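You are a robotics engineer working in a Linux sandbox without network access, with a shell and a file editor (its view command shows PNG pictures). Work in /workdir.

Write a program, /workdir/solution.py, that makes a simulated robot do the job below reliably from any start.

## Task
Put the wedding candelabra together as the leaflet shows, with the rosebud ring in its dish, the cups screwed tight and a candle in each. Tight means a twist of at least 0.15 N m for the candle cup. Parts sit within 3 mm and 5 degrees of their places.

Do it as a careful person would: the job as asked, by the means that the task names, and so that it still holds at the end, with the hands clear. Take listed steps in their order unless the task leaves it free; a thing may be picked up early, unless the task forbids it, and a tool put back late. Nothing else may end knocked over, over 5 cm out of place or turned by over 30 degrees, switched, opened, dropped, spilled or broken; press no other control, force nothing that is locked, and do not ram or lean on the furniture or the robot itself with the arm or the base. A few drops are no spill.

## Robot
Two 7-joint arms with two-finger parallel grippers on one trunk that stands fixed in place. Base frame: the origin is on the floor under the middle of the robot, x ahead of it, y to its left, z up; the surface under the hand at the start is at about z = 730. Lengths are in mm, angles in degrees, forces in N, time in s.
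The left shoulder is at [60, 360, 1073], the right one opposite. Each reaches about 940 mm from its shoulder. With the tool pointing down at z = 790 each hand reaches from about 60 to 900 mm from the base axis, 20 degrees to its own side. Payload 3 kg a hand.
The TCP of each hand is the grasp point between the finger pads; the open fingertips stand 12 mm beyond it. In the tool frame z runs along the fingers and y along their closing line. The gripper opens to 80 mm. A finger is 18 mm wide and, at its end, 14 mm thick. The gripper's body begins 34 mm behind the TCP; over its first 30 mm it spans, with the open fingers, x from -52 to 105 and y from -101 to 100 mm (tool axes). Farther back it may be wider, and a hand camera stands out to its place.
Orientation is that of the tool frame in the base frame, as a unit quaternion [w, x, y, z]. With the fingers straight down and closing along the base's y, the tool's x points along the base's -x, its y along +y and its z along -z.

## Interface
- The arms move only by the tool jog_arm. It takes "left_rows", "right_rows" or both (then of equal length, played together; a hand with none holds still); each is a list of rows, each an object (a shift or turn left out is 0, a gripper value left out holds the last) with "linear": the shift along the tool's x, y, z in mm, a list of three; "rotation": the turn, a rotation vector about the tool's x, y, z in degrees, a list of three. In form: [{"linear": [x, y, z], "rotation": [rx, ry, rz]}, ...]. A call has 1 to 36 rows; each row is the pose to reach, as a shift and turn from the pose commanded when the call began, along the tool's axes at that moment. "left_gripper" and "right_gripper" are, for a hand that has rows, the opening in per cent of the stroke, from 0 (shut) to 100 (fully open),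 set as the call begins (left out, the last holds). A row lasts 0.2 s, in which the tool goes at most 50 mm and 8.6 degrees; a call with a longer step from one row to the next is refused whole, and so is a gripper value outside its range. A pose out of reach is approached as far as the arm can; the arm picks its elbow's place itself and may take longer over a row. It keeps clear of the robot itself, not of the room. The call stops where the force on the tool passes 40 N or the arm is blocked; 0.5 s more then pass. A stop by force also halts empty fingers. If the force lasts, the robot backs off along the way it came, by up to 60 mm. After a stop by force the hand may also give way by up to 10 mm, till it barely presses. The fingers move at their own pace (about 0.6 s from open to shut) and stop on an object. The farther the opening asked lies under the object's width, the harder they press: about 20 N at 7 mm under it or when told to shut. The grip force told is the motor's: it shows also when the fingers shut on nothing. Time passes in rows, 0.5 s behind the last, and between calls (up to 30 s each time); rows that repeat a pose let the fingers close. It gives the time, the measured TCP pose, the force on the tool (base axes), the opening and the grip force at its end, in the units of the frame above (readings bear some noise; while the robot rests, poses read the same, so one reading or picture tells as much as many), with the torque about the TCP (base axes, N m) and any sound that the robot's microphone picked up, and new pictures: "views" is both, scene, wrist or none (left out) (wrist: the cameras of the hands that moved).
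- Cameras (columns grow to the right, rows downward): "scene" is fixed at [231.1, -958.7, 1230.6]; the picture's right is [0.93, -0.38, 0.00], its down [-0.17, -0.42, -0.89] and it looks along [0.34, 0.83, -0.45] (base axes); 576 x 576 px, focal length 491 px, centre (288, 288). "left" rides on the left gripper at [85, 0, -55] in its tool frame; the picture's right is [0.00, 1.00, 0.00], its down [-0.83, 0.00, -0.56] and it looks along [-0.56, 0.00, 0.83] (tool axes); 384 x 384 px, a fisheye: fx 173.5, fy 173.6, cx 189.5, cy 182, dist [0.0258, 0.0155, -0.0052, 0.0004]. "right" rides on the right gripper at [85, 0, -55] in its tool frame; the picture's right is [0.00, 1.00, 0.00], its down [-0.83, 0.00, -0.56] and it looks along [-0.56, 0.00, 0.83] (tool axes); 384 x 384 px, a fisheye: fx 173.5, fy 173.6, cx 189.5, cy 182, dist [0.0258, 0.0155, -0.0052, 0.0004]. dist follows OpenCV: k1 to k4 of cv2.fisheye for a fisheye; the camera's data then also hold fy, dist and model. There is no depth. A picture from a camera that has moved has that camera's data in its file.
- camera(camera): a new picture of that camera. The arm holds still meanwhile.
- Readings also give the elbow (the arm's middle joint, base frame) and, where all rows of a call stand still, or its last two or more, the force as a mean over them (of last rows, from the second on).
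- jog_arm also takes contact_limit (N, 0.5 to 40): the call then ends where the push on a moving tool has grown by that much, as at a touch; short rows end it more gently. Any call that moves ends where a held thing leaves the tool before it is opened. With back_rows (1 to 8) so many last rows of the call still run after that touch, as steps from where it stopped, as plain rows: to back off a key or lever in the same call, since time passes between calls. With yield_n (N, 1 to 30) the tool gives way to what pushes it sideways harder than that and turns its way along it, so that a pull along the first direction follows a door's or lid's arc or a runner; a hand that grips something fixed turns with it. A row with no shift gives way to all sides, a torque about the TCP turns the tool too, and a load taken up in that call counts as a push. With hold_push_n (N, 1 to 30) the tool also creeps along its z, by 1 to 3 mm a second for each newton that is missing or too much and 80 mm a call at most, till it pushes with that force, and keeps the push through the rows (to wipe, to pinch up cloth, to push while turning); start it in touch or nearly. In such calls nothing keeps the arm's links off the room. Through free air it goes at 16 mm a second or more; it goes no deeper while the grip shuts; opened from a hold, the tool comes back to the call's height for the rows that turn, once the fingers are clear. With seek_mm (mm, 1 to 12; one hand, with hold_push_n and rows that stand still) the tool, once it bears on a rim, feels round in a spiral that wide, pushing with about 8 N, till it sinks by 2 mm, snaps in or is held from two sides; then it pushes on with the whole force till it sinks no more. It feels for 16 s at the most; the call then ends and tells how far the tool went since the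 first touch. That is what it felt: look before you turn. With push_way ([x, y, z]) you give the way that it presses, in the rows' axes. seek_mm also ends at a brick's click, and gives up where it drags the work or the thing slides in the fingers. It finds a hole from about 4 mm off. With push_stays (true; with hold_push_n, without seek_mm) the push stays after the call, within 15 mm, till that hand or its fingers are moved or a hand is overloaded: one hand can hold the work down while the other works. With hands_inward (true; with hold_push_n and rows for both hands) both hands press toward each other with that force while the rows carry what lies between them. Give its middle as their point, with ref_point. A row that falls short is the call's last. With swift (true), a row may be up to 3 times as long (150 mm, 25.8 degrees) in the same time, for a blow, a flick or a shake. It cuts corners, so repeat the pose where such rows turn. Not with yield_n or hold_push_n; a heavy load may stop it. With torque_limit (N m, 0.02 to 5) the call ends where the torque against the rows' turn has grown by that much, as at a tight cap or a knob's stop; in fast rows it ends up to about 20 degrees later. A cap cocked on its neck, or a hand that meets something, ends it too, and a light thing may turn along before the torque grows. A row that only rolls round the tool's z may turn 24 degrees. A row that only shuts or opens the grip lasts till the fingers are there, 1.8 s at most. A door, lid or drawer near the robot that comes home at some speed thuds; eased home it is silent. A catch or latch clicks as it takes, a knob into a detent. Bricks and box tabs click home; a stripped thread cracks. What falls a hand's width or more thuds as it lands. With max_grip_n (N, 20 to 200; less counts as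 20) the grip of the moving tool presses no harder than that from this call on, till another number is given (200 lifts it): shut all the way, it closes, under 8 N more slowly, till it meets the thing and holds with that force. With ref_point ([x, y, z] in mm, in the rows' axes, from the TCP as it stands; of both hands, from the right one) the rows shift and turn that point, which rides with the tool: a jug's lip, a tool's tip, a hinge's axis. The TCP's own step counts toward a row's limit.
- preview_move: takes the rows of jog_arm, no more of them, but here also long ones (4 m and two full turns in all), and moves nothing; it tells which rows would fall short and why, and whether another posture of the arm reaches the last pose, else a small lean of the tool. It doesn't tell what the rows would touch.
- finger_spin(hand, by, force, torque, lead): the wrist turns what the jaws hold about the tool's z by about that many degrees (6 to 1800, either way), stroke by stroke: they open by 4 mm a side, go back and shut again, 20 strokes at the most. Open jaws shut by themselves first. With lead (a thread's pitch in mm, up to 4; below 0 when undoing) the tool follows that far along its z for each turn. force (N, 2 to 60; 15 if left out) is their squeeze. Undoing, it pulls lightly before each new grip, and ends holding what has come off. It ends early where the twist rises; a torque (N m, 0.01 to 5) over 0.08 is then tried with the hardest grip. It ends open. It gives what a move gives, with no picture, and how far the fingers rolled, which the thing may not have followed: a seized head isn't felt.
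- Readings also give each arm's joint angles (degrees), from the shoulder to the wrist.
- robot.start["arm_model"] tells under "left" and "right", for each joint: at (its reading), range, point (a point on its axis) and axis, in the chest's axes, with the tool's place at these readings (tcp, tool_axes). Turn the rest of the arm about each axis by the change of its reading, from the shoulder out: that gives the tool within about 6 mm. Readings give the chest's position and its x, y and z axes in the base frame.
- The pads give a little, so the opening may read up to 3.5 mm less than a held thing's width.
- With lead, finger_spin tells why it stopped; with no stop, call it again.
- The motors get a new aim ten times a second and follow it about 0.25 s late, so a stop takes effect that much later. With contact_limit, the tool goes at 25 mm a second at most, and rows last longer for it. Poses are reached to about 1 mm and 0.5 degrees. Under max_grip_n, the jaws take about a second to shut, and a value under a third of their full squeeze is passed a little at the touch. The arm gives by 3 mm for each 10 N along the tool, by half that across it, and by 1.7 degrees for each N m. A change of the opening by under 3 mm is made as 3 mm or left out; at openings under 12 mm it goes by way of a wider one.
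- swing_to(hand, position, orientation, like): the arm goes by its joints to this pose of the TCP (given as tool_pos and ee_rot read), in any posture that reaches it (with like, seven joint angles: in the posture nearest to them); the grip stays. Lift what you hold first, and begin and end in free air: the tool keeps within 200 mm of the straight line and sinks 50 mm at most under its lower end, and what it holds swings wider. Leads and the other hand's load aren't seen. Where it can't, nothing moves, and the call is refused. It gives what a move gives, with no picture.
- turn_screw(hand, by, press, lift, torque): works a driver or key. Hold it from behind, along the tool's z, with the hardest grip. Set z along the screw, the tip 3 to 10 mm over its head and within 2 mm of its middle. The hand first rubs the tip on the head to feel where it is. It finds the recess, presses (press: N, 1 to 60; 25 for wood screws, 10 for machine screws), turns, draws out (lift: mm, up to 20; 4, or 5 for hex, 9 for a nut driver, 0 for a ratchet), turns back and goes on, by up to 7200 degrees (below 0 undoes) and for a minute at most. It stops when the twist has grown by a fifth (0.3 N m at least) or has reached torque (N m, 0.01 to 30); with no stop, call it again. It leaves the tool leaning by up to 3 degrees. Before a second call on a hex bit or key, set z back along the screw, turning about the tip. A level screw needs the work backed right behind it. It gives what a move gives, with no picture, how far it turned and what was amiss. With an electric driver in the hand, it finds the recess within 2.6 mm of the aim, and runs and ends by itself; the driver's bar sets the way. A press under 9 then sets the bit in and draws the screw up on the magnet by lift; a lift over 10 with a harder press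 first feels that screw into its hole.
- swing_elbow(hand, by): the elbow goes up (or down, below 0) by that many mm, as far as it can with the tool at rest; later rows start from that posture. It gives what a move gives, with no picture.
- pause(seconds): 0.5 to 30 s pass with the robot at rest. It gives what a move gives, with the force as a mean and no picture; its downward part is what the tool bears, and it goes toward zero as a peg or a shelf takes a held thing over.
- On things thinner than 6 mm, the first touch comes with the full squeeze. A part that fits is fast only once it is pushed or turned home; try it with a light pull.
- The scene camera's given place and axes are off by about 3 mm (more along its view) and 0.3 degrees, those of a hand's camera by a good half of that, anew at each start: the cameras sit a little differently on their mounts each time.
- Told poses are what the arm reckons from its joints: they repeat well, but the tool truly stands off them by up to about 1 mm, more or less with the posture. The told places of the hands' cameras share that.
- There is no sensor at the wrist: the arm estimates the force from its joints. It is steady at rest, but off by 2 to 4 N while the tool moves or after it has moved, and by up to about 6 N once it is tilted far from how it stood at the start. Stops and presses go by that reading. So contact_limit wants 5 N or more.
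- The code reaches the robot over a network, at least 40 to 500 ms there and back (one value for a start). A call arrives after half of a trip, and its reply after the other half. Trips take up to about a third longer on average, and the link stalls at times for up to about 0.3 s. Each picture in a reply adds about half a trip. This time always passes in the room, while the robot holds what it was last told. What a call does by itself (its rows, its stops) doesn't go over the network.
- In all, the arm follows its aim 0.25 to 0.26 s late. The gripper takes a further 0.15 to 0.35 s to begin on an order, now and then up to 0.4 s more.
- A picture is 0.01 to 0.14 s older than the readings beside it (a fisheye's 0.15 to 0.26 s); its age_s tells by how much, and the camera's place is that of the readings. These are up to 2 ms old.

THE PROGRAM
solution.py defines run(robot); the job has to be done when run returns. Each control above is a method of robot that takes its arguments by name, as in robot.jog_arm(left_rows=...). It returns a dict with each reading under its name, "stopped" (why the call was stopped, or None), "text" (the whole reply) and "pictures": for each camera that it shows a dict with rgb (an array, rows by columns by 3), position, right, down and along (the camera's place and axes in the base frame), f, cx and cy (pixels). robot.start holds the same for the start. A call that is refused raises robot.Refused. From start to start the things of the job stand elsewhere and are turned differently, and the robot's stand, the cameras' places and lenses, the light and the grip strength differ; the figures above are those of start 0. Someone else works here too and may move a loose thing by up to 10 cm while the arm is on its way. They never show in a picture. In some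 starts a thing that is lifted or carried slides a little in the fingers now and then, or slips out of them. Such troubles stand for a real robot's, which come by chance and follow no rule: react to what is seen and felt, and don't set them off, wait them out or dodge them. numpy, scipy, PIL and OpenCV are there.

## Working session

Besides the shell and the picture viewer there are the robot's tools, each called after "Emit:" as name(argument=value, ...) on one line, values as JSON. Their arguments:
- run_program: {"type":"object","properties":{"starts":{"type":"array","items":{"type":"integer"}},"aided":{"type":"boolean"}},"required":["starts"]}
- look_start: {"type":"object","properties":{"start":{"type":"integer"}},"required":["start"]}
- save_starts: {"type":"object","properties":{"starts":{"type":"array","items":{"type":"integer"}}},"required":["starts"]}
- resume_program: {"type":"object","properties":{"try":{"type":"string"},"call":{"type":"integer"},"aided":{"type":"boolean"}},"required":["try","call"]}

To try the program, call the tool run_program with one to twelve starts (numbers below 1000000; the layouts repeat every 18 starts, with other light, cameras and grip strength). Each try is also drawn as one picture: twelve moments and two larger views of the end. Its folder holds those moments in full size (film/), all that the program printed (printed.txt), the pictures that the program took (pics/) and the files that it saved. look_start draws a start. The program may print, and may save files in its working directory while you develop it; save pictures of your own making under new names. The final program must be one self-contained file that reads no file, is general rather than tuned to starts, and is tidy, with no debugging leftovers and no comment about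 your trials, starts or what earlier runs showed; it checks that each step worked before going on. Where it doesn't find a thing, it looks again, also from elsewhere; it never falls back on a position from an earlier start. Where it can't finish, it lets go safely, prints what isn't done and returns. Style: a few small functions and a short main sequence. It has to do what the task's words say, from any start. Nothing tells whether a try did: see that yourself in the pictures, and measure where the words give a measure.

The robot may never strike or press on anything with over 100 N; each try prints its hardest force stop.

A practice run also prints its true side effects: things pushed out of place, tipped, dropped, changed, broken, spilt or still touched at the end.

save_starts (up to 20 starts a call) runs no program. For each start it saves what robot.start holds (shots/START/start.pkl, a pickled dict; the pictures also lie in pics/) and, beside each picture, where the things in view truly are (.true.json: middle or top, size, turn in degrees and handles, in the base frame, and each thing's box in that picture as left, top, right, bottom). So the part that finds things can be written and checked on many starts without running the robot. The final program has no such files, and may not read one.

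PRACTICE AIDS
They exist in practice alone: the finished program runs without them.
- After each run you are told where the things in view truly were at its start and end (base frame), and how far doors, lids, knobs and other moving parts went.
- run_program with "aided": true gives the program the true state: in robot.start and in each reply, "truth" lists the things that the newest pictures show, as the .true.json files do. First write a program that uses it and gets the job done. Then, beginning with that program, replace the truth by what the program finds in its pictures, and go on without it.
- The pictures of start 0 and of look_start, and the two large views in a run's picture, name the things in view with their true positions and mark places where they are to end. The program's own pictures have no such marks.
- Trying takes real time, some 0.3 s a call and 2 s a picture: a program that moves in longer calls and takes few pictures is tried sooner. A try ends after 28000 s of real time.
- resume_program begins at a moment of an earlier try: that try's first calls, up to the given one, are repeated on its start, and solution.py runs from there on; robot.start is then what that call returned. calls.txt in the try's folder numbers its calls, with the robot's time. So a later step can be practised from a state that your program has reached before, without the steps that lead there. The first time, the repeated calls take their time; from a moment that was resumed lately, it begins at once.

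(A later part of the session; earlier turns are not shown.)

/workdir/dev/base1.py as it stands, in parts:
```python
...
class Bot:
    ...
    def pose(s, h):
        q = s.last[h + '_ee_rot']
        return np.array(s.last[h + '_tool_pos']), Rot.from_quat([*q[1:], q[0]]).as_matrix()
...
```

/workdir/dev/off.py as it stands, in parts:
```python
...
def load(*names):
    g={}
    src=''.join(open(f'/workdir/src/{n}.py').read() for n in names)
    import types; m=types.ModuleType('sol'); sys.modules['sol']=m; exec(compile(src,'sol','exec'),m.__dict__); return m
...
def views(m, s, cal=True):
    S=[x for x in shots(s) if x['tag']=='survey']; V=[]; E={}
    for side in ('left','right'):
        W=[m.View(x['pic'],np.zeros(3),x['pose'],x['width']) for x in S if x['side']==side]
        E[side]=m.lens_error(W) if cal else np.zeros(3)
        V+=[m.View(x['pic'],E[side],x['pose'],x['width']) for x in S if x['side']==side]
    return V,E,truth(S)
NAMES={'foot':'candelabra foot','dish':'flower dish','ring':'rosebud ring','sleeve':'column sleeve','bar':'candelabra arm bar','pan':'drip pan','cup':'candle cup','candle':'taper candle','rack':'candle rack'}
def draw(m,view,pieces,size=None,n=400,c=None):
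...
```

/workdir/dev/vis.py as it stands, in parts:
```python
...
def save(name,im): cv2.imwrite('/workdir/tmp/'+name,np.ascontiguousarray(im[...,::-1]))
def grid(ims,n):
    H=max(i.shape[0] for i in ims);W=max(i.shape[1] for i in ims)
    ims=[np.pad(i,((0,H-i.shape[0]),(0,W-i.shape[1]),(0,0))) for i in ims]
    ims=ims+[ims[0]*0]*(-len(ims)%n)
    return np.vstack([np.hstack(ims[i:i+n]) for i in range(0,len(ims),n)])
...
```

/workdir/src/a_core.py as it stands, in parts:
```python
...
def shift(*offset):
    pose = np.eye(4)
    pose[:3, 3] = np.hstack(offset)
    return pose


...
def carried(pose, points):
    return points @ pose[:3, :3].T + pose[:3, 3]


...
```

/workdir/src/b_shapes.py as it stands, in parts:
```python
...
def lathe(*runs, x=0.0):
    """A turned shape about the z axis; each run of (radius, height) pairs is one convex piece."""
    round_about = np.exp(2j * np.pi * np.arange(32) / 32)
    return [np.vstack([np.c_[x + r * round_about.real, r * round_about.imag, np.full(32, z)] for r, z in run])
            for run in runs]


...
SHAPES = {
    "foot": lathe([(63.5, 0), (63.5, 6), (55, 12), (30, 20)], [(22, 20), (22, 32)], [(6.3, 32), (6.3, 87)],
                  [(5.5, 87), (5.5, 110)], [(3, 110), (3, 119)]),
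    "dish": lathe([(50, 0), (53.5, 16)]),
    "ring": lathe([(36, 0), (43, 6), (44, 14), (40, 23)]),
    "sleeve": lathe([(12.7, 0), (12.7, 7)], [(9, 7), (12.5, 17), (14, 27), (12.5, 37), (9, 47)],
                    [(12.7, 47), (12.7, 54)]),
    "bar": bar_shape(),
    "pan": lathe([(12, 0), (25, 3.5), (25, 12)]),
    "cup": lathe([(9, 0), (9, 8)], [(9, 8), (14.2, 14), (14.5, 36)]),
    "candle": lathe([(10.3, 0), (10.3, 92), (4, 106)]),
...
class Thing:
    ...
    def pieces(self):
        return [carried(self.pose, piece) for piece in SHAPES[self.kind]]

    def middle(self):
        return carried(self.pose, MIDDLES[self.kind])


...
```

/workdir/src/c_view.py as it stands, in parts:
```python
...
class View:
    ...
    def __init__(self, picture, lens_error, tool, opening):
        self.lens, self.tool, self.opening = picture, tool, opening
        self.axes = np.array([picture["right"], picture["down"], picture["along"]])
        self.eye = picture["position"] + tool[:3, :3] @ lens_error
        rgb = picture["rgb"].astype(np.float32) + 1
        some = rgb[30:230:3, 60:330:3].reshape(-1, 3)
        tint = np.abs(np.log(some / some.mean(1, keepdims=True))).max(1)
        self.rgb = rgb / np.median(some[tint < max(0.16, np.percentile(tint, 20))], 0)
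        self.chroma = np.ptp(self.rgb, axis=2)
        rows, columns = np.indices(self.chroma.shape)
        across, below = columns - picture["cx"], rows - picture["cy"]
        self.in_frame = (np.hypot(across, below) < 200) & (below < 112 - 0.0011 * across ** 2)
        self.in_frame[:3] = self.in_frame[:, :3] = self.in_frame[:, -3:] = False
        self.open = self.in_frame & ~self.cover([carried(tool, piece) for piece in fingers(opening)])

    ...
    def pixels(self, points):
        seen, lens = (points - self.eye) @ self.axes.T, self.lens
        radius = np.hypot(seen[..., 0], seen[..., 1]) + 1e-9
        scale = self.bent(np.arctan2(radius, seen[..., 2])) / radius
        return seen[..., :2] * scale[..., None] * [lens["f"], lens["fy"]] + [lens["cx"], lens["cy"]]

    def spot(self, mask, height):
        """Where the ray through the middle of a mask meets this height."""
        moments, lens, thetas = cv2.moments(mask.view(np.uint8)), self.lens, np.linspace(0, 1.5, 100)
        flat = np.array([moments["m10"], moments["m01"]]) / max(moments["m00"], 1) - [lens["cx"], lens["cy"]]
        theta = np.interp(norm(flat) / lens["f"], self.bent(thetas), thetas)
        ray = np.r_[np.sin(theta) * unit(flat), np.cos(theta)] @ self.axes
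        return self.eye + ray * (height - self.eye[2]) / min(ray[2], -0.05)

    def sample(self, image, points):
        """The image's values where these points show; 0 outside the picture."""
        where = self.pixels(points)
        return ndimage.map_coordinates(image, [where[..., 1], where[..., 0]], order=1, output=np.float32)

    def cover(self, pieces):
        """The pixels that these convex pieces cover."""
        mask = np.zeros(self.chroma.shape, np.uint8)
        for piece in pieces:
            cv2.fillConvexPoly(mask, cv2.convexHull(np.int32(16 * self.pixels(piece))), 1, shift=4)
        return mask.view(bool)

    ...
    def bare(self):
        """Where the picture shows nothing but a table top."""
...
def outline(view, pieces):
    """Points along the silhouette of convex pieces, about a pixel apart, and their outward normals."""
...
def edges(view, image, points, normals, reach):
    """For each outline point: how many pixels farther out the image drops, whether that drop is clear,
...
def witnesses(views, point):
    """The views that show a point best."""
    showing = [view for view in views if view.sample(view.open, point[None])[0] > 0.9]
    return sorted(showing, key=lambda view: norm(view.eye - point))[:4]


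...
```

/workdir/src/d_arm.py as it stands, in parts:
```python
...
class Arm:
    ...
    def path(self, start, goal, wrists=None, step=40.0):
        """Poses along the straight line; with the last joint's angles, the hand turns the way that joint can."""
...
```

```bash
cd /workdir; cat > tmp/t4.py <<'E'
import sys; sys.path.insert(0,'dev')
from off import *
m=load('a_core','b_shapes','c_view')
out={**pickle.load(open('tmp/d0.pkl','rb')),**pickle.load(open('tmp/d1.pkl','rb'))}
ims=[]
for s in (0,7):
    V,E,T=views(m,s)
    for kind in ('foot','ring','dish','pan'):
        k,p,sc,t=[r for r in out[s] if r[0]==kind][0]
        th=m.Thing(k,p); W=m.witnesses(V,th.middle())
        for w in (W[0],W[2]): ims.append(draw(m,w,th.pieces(),n=380))
save('a.png',grid(ims,4))
E
python3 tmp/t4.py
```

```text
(no output)
```

View /workdir/tmp/a.png

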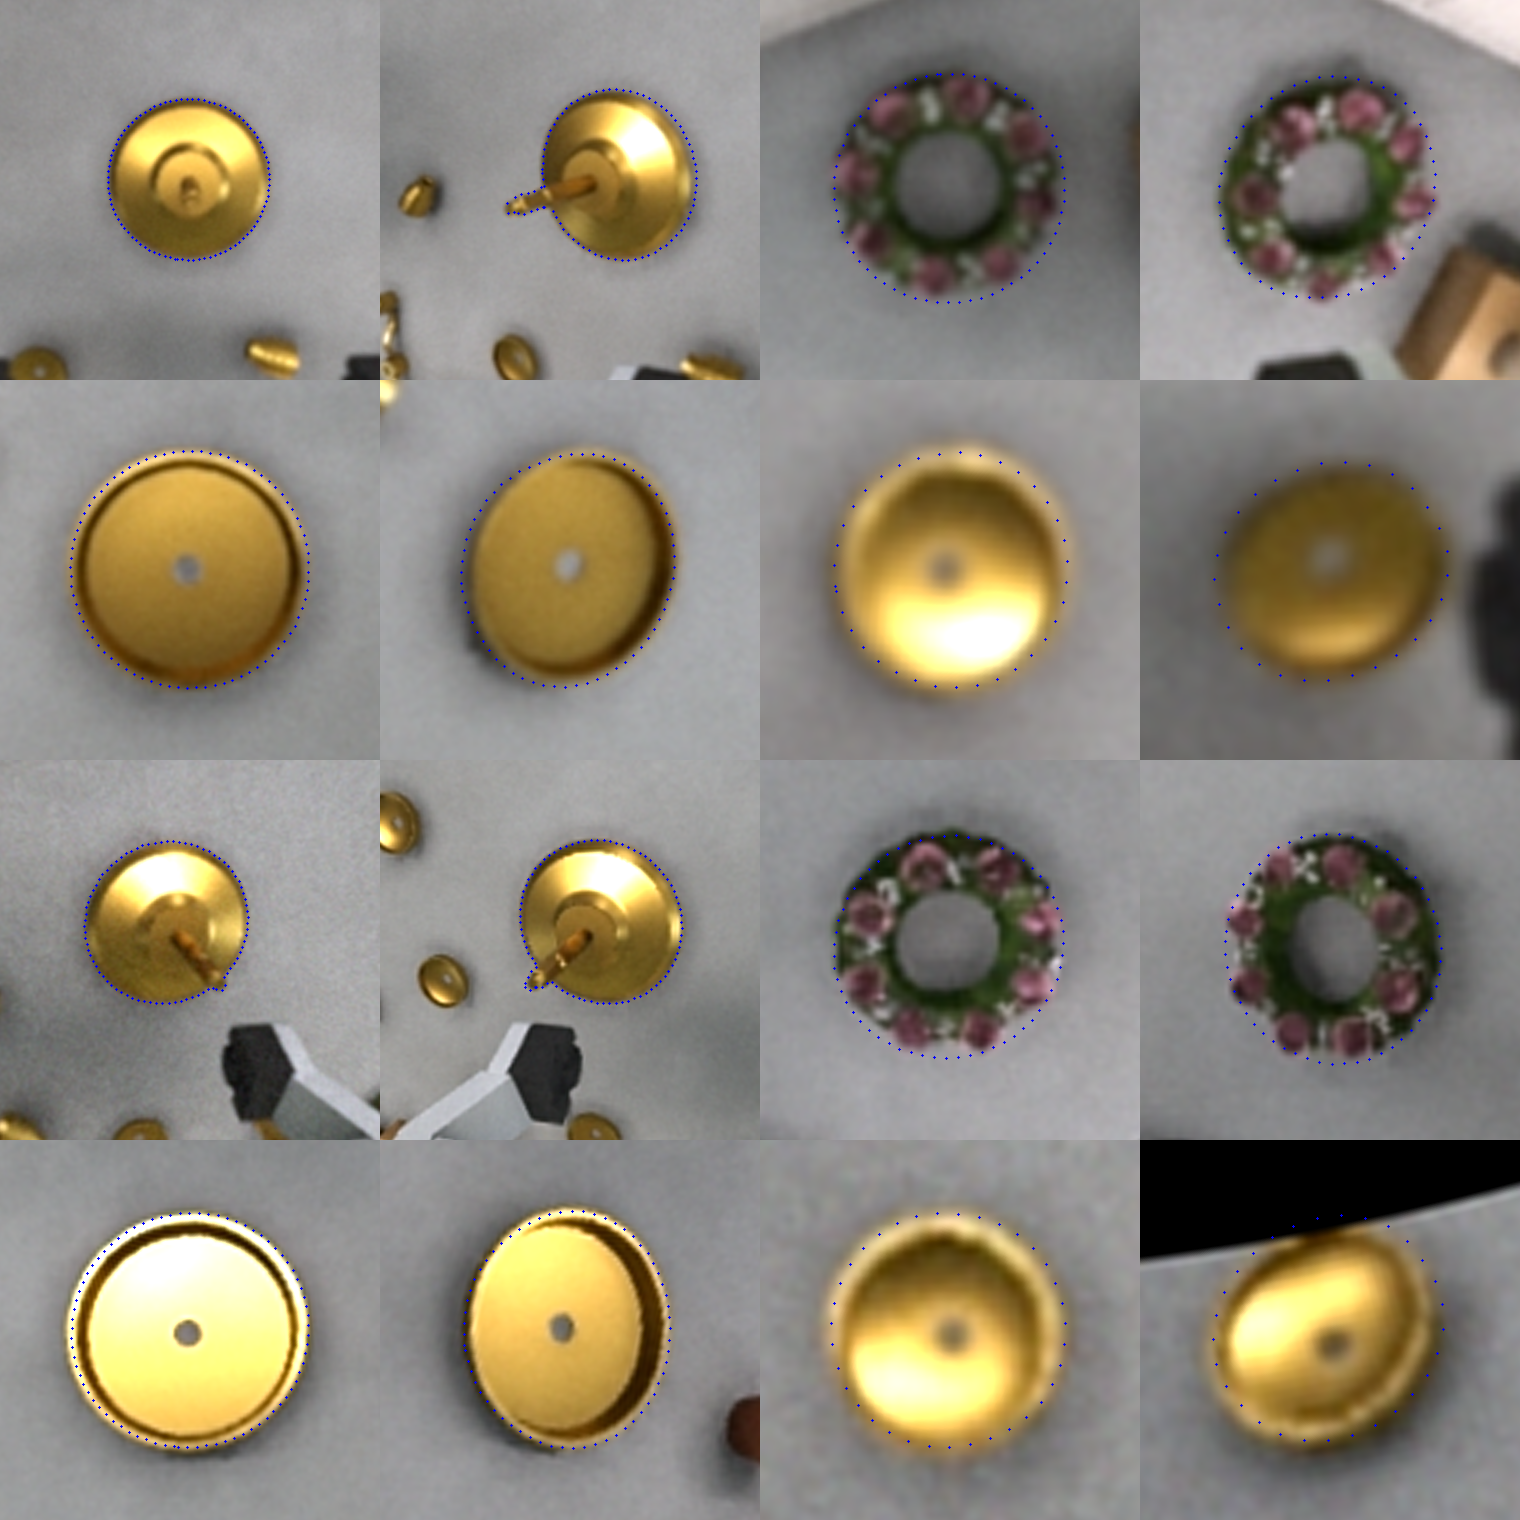

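```bash
cd /workdir; cat > tmp/t5.py <<'E'
import sys; sys.path.insert(0,'dev')
from off import *
m=load('a_core','b_shapes','c_view')
out={**pickle.load(open('tmp/d0.pkl','rb')),**pickle.load(open('tmp/d1.pkl','rb'))}
R={k:[] for k in NAMES}; P=[]
for s in range(18):
    V,E,T=views(m,s)
    for k,p,sc,t in out[s]:
        th=m.Thing(k,p); th.pose=m.shift(np.r_[(t['centre']-th.middle())[:2],0])@p
        for w in V:
            if w.sample(w.open,th.middle()[None])[0]<.9 or np.linalg.norm(w.eye-th.middle())>470: continue
            pts,n=m.outline(w,th.pieces()); o,px,c,h=m.edges(w,w.chroma,pts,n,4)
            L=m.carried(np.linalg.inv(th.pose),pts); N=n@th.pose[:3,:3]
            R[k].append(np.c_[np.hypot(L[:,0],L[:,1]),L[:,2],np.degrees(np.arcsin(N[:,2])),o*px,n@w.axes[0],n@w.axes[1],o,np.full(len(o),np.linalg.norm(w.axes@(th.middle()-w.eye)))][c])
for k in ('foot','dish','ring','sleeve','pan','cup'):
    A=np.vstack(R[k]); print(k,len(A))
    c=np.linalg.lstsq(np.c_[A[:,4:6],np.ones(len(A)),np.sin(np.radians(A[:,2]))],A[:,6],rcond=None)[0]; print(' pixel bias',c)
    key=np.c_[np.round(A[:,0]/4)*4,np.round(A[:,1]/4)*4,np.round(A[:,2]/20)*20]
    for u in np.unique(key,axis=0):
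        i=(key==u).all(1)
        if i.sum()>len(A)*0.012: print('   r %.1f z %.1f el %.0f n %d  off %.2f'%(*A[i,:3].mean(0),i.sum(),np.median(A[i,3])))
E
python3 tmp/t5.py
```

```text
foot 21582
 pixel bias [-0.3  -0.24 -0.75  0.64]
   r 63.3 z 0.0 el -36 n 1665  off -2.64
   r 63.3 z 0.0 el -19 n 3635  off -2.07
   r 63.3 z 0.0 el -5 n 2480  off -1.05
   r 63.3 z 6.0 el 5 n 2134  off -1.26
   r 63.3 z 6.0 el 20 n 4805  off -1.52
   r 63.3 z 6.0 el 39 n 3427  off -1.32
dish 13329
 pixel bias [-0.27 -0.64 -0.16  1.06]
   r 49.8 z 0.0 el -35 n 804  off -3.18
   r 49.8 z 0.0 el -21 n 2431  off -0.89
   r 53.3 z 15.8 el -11 n 391  off 0.92
   r 53.3 z 16.0 el 0 n 3114  off 0.82
   r 53.3 z 16.0 el 20 n 3272  off 0.02
   r 53.3 z 16.0 el 38 n 2772  off -0.30
ring 9882
 pixel bias [-0.39 -0.35 -0.7  -0.87]
   r 39.9 z 23.0 el 27 n 594  off -1.79
   r 39.9 z 23.0 el 39 n 1576  off -2.51
   r 42.9 z 6.0 el -36 n 892  off 0.41
   r 42.9 z 6.0 el -20 n 2016  off -0.23
   r 43.0 z 6.7 el -8 n 459  off -0.84
   r 43.8 z 12.0 el -7 n 132  off -1.34
   r 43.9 z 14.0 el 2 n 2112  off -1.58
   r 43.8 z 14.1 el 17 n 1867  off -2.46
sleeve 5536
 pixel bias [-0.34 -0.45 -0.2   0.4 ]
   r 12.7 z 0.0 el -36 n 332  off -0.08
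   r 12.7 z 0.0 el -20 n 664  off 0.13
   r 12.7 z 0.1 el -4 n 404  off -0.31
   r 12.7 z 3.9 el 0 n 160  off -0.27
   r 12.7 z 6.9 el 4 n 195  off -0.51
   r 12.7 z 7.0 el 15 n 78  off -0.42
   r 13.0 z 20.1 el -9 n 147  off -0.35
   r 13.6 z 24.1 el -9 n 144  off -0.74
   r 13.9 z 27.2 el 1 n 763  off -0.95
   r 13.3 z 31.9 el 9 n 152  off -0.86
   r 12.7 z 35.7 el 9 n 135  off -0.69
   r 12.7 z 47.0 el -18 n 95  off -0.63
   r 12.7 z 47.7 el -2 n 292  off -0.06
   r 12.7 z 52.1 el 0 n 193  off 0.22
   r 12.7 z 54.0 el 5 n 375  off 0.07
   r 12.7 z 54.0 el 20 n 587  off -0.36
   r 12.7 z 54.0 el 39 n 535  off -0.20
pan 20713
 pixel bias [-0.26 -0.62 -0.43  0.3 ]
   r 24.9 z 3.5 el -36 n 2144  off -1.15
   r 24.9 z 3.5 el -20 n 4477  off -1.01
   r 24.9 z 3.7 el -4 n 2614  off -0.34
   r 25.0 z 8.0 el 0 n 533  off -0.34
   r 24.9 z 11.9 el 4 n 2715  off -0.09
   r 24.9 z 12.0 el 20 n 4640  off -0.69
   r 24.9 z 12.0 el 38 n 3571  off -1.93
cup 18762
 pixel bias [-0.26 -0.25 -0.44  0.12]
   r 9.0 z -0.0 el -80 n 1113  off -0.69
   r 9.0 z -0.0 el -61 n 1009  off -0.99
   r 9.0 z -0.0 el -42 n 615  off -1.06
   r 9.0 z -0.0 el -21 n 232  off -1.22
   r 9.0 z 0.8 el -1 n 642  off -0.88
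   r 9.0 z 4.0 el 0 n 1055  off -0.60
   r 9.5 z 8.6 el -41 n 261  off 0.03
   r 9.0 z 7.0 el 0 n 431  off -0.19
   r 10.4 z 9.6 el -41 n 244  off -0.52
   r 12.4 z 11.9 el -41 n 1170  off -1.04
   r 14.2 z 14.0 el -21 n 269  off -2.08
   r 14.2 z 15.8 el -1 n 1189  off -1.42
   r 14.3 z 20.0 el -1 n 1125  off -0.91
   r 14.3 z 24.0 el -1 n 1135  off -0.86
   r 14.4 z 28.0 el -1 n 1089  off -0.91
   r 14.4 z 32.0 el -1 n 1124  off -0.76
   r 14.5 z 35.3 el 0 n 723  off -1.04
   r 14.5 z 36.0 el 21 n 386  off -1.08
   r 14.5 z 36.0 el 42 n 915  off -0.55
   r 14.5 z 36.0 el 61 n 1655  off -0.56
   r 14.5 z 36.0 el 80 n 1830  off -0.38
```

```bash
cd /workdir; python3 - <<'E'
import re
p='src/b_shapes.py'; s=open(p).read()
s=s.replace('lathe([(63.5, 0), (63.5, 6), (55, 12), (30, 20)], [(22, 20), (22, 32)], [(6.3, 32), (6.3, 87)],','lathe([(60, 0), (62.5, 3), (62.5, 5.5), (55, 11), (30, 20)], [(22, 20), (22, 32)], [(6.3, 32), (6.3, 87)],')
s=s.replace('lathe([(50, 0), (53.5, 16)])','lathe([(47.5, 0), (53.8, 14), (53.5, 16)])')
s=s.replace('[(36, 0), (43, 6), (44, 14), (40, 23)]','[(36, 0), (42.8, 6), (42.5, 13), (37.5, 23)]')
s=s.replace('[(9, 7), (12.5, 17), (14, 27), (12.5, 37), (9, 47)]','[(9, 7), (12.2, 17), (13.4, 27), (12.2, 37), (9, 47)]')
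s=s.replace('[(12, 0), (25, 3.5), (25, 12)]','[(12, 0), (24.6, 4.5), (25, 10.5), (23, 12)]')
s=s.replace('lathe([(9, 0), (9, 8)], [(9, 8), (14.2, 14), (14.5, 36)])','lathe([(8.7, 0), (8.7, 8)], [(9, 8), (13.2, 14), (14, 20), (14.1, 36)])')
open(p,'w').write(s)
p='src/c_view.py'; s=open(p).read()
s=s.replace('''        self.lens, self.tool, self.opening = picture, tool, opening
''','''        self.lens, self.tool, self.opening = picture, tool, opening
        self.centre = np.array([picture["cx"], picture["cy"]]) - 0.5
''')
s=s.replace('+ [lens["cx"], lens["cy"]]','+ self.centre').replace('- [lens["cx"], lens["cy"]]','- self.centre')
open(p,'w').write(s)
E
cat > tmp/t6.py <<'E'
import sys; sys.path.insert(0,'dev')
from off import *
m=load('a_core','b_shapes','c_view')
ims=[]
for s in (0,4,15,17):
    V,E,T=views(m,s); print([t for t in T if t['name']=='leaflet'])
    for w in (V[-1],V[-2],V[-3],V[-5]):
        im=w.lens['rgb'].copy(); b=w.bare(); e=b^m.ndimage.binary_erosion(b); im[e]=(255,0,0); ims.append(im)
save('a.png',grid(ims,4))
E
python3 tmp/t6.py; grep -n -i -A12 "ring" dev/e1[0-4].py | head -60
```

```text
[{'name': 'leaflet', 'centre': [911.0, -103.0, 863.0], 'size': [420.0, 193.0, 265.0], 'yaw': -89.0, 'tilt': 0, 'foot_top_z': [730.0, 995.0]}]
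[{'name': 'leaflet', 'centre': [921.0, -10.0, 863.0], 'size': [420.0, 193.0, 265.0], 'yaw': -90.0, 'tilt': 0, 'foot_top_z': [730.0, 995.0]}]
[{'name': 'leaflet', 'centre': [974.0, 35.0, 863.0], 'size': [420.0, 193.0, 265.0], 'yaw': -90.0, 'tilt': 0, 'foot_top_z': [730.0, 995.0]}]
[{'name': 'leaflet', 'centre': [870.0, 105.0, 863.0], 'size': [420.0, 193.0, 265.0], 'yaw': -92.0, 'tilt': 0, 'foot_top_z': [730.0, 995.0]}]
dev/e11.py:15:    D = b.at(h, 'ring')
dev/e11.py-16-    b.move(h, D + 80 * Z, R); b.fine(h, D + 32.5 * Z, R, n=1, step=10); b.grip(h, 40)
dev/e11.py-17-    b.rel(h, [0, 0, 140], step=20); b.fine(h, F + 165 * Z, R, step=20); b.lower(h, 807.5, lim=8); b.grip(h, 10); b.grip(h, 20); b.rel(h, [0, 0, 100], step=20)
dev/e11.py-18-    b.move(h, [400, -400, 950], down(0))
dev/e11.py-19-    h = 'left'; S = np.array([793., 179, 730]); R = down(0)
dev/e11.py-20-    b.move(h, [700, 200, 900], R, grip=45); b.move(h, S + 100 * Z, R)
dev/e11.py-21-    b.fine(h, S + 52 * Z, R, n=1, step=10); b.grip(h, 0); b.show(h, 'sleeve')
dev/e11.py-22-    b.rel(h, [-30, 0, 140], step=20); b.fine(h, F + (52 + 125) * Z, R, step=20); b.show(h)
dev/e11.py-23-    b.sideview('right', F + 150 * Z + [0, -100, 0], 90, 100, tag='sleeve')
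dev/e11.py-24-    b.move('right', [400, -400, 950], down(0))
dev/e11.py-25-    b.lower(h, 816.5); b.grip(h, 45); b.rel(h, [0, 0, 70], step=20); b.move(h, [400, 400, 950], down(0))
dev/e11.py-26-    h = 'right'; B = np.array([632., -409, 730]); R = down(-4)
dev/e11.py-27-    b.move(h, B + 150 * Z, R, grip=45); b.move(h, B + 60 * Z, R); b.fine(h, B + 17 * Z, R, n=1, step=10); b.grip(h, 0); b.show(h, 'bar')
```

View /workdir/tmp/a.png

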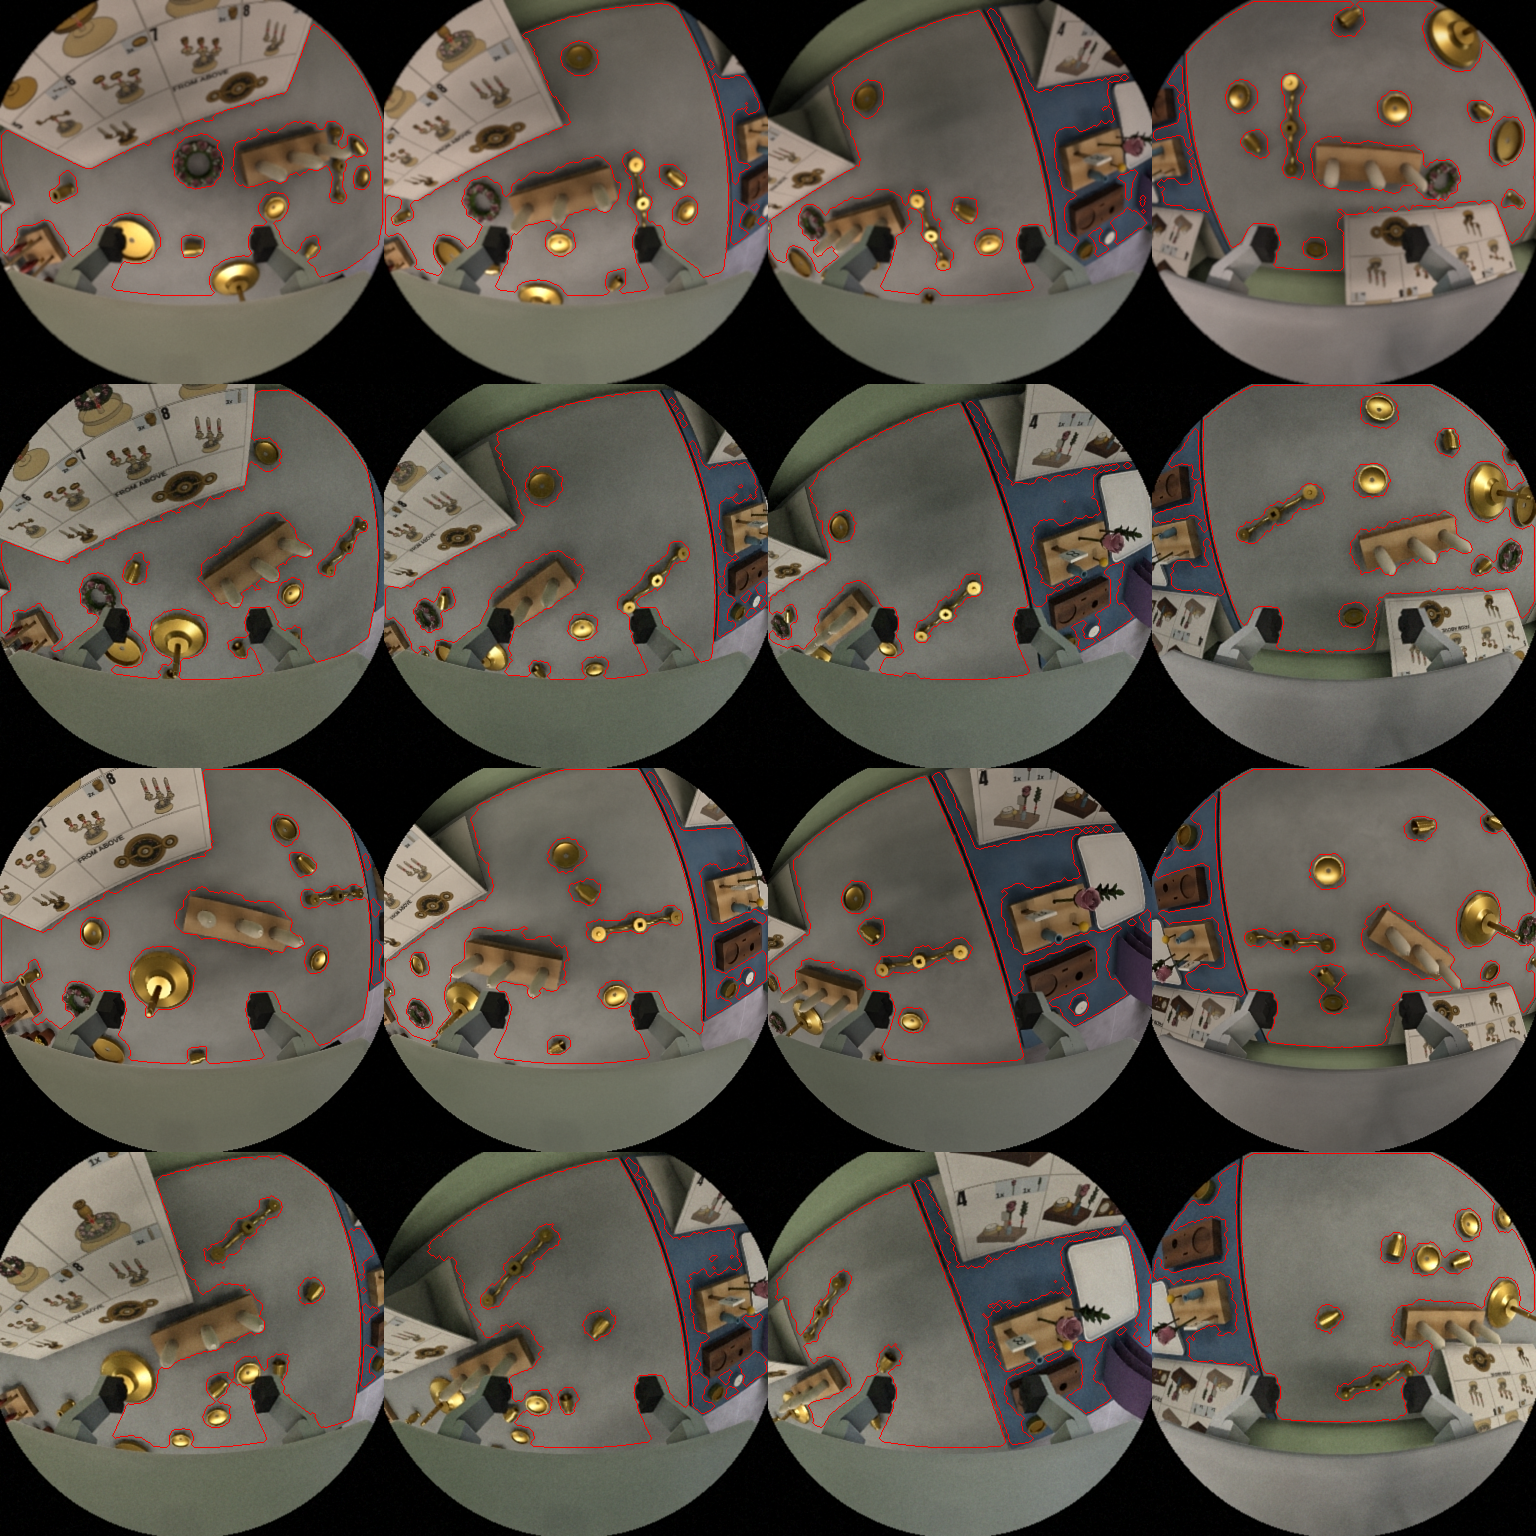

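```bash
cd /workdir; cat > tmp/t7.py <<'E'
import sys; sys.path.insert(0,'dev')
from off import *
m=load('a_core','b_shapes','c_view')
out={**pickle.load(open('tmp/d0.pkl','rb')),**pickle.load(open('tmp/d1.pkl','rb'))}
xs=np.arange(200,1150,5.); ys=np.arange(-800,700,5.); G=np.stack(np.meshgrid(xs,ys,[0.],indexing='ij'),-1)[:,:,0]
ims=[]
for s in map(int,sys.argv[1:]):
    V,E,T=views(m,s); t0=time.time()
    things=[m.Thing(k,p) for k,p,sc,t in out[s]]
    things+=[m.Thing('candle',m.shift(*t['centre'][:2],738)) for t in T if 'taper' in t['name']]
    P=[p for t in things for p in t.pieces()]
    B=[(v.bare()|m.ndimage.binary_dilation(v.cover(P),iterations=5))&v.open for v in V]
    H=np.zeros(G.shape[:2]); todo=np.ones(H.shape,bool)
    for h in np.arange(0,300,10):
        pts=G[todo]+[0,0,730+h]; free=np.zeros(len(pts),bool)
        for v,b in zip(V,B): free|=v.sample(b,pts)>.5
        H[todo]=h; todo[todo]=~free
    print(s,time.time()-t0)
    im=cv2.applyColorMap(np.uint8(np.clip(H*.85,0,255)),cv2.COLORMAP_JET)[...,::-1].copy(); im[H==0]=255
    im=cv2.resize(im[::-1,::-1].copy(),None,fx=3,fy=3,interpolation=0)
    def px(p): return (int((ys[-1]+2.5-p[1])*.6),int((xs[-1]+2.5-p[0])*.6))
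    for t in T:
        c=np.array(t['centre']); a=np.radians(t['yaw']); u=np.array([np.cos(a),np.sin(a),0])*t['size'][0]/2; v=np.array([-np.sin(a),np.cos(a),0])*t['size'][1]/2
        cv2.polylines(im,[np.int32([px(c+i*u+j*v) for i,j in((1,1),(1,-1),(-1,-1),(-1,1))])],True,(0,0,0) if t['name'] in NAMES.values() else (255,0,255))
    ims.append(im)
save('a.png',grid(ims,2))
E
python3 tmp/t7.py 0 4 17 8 14 16
```

```text
0 0.7577364444732666
4 0.7613306045532227
17 0.7643578052520752
8 0.7736093997955322
14 0.7046513557434082
16 0.7270281314849854
```

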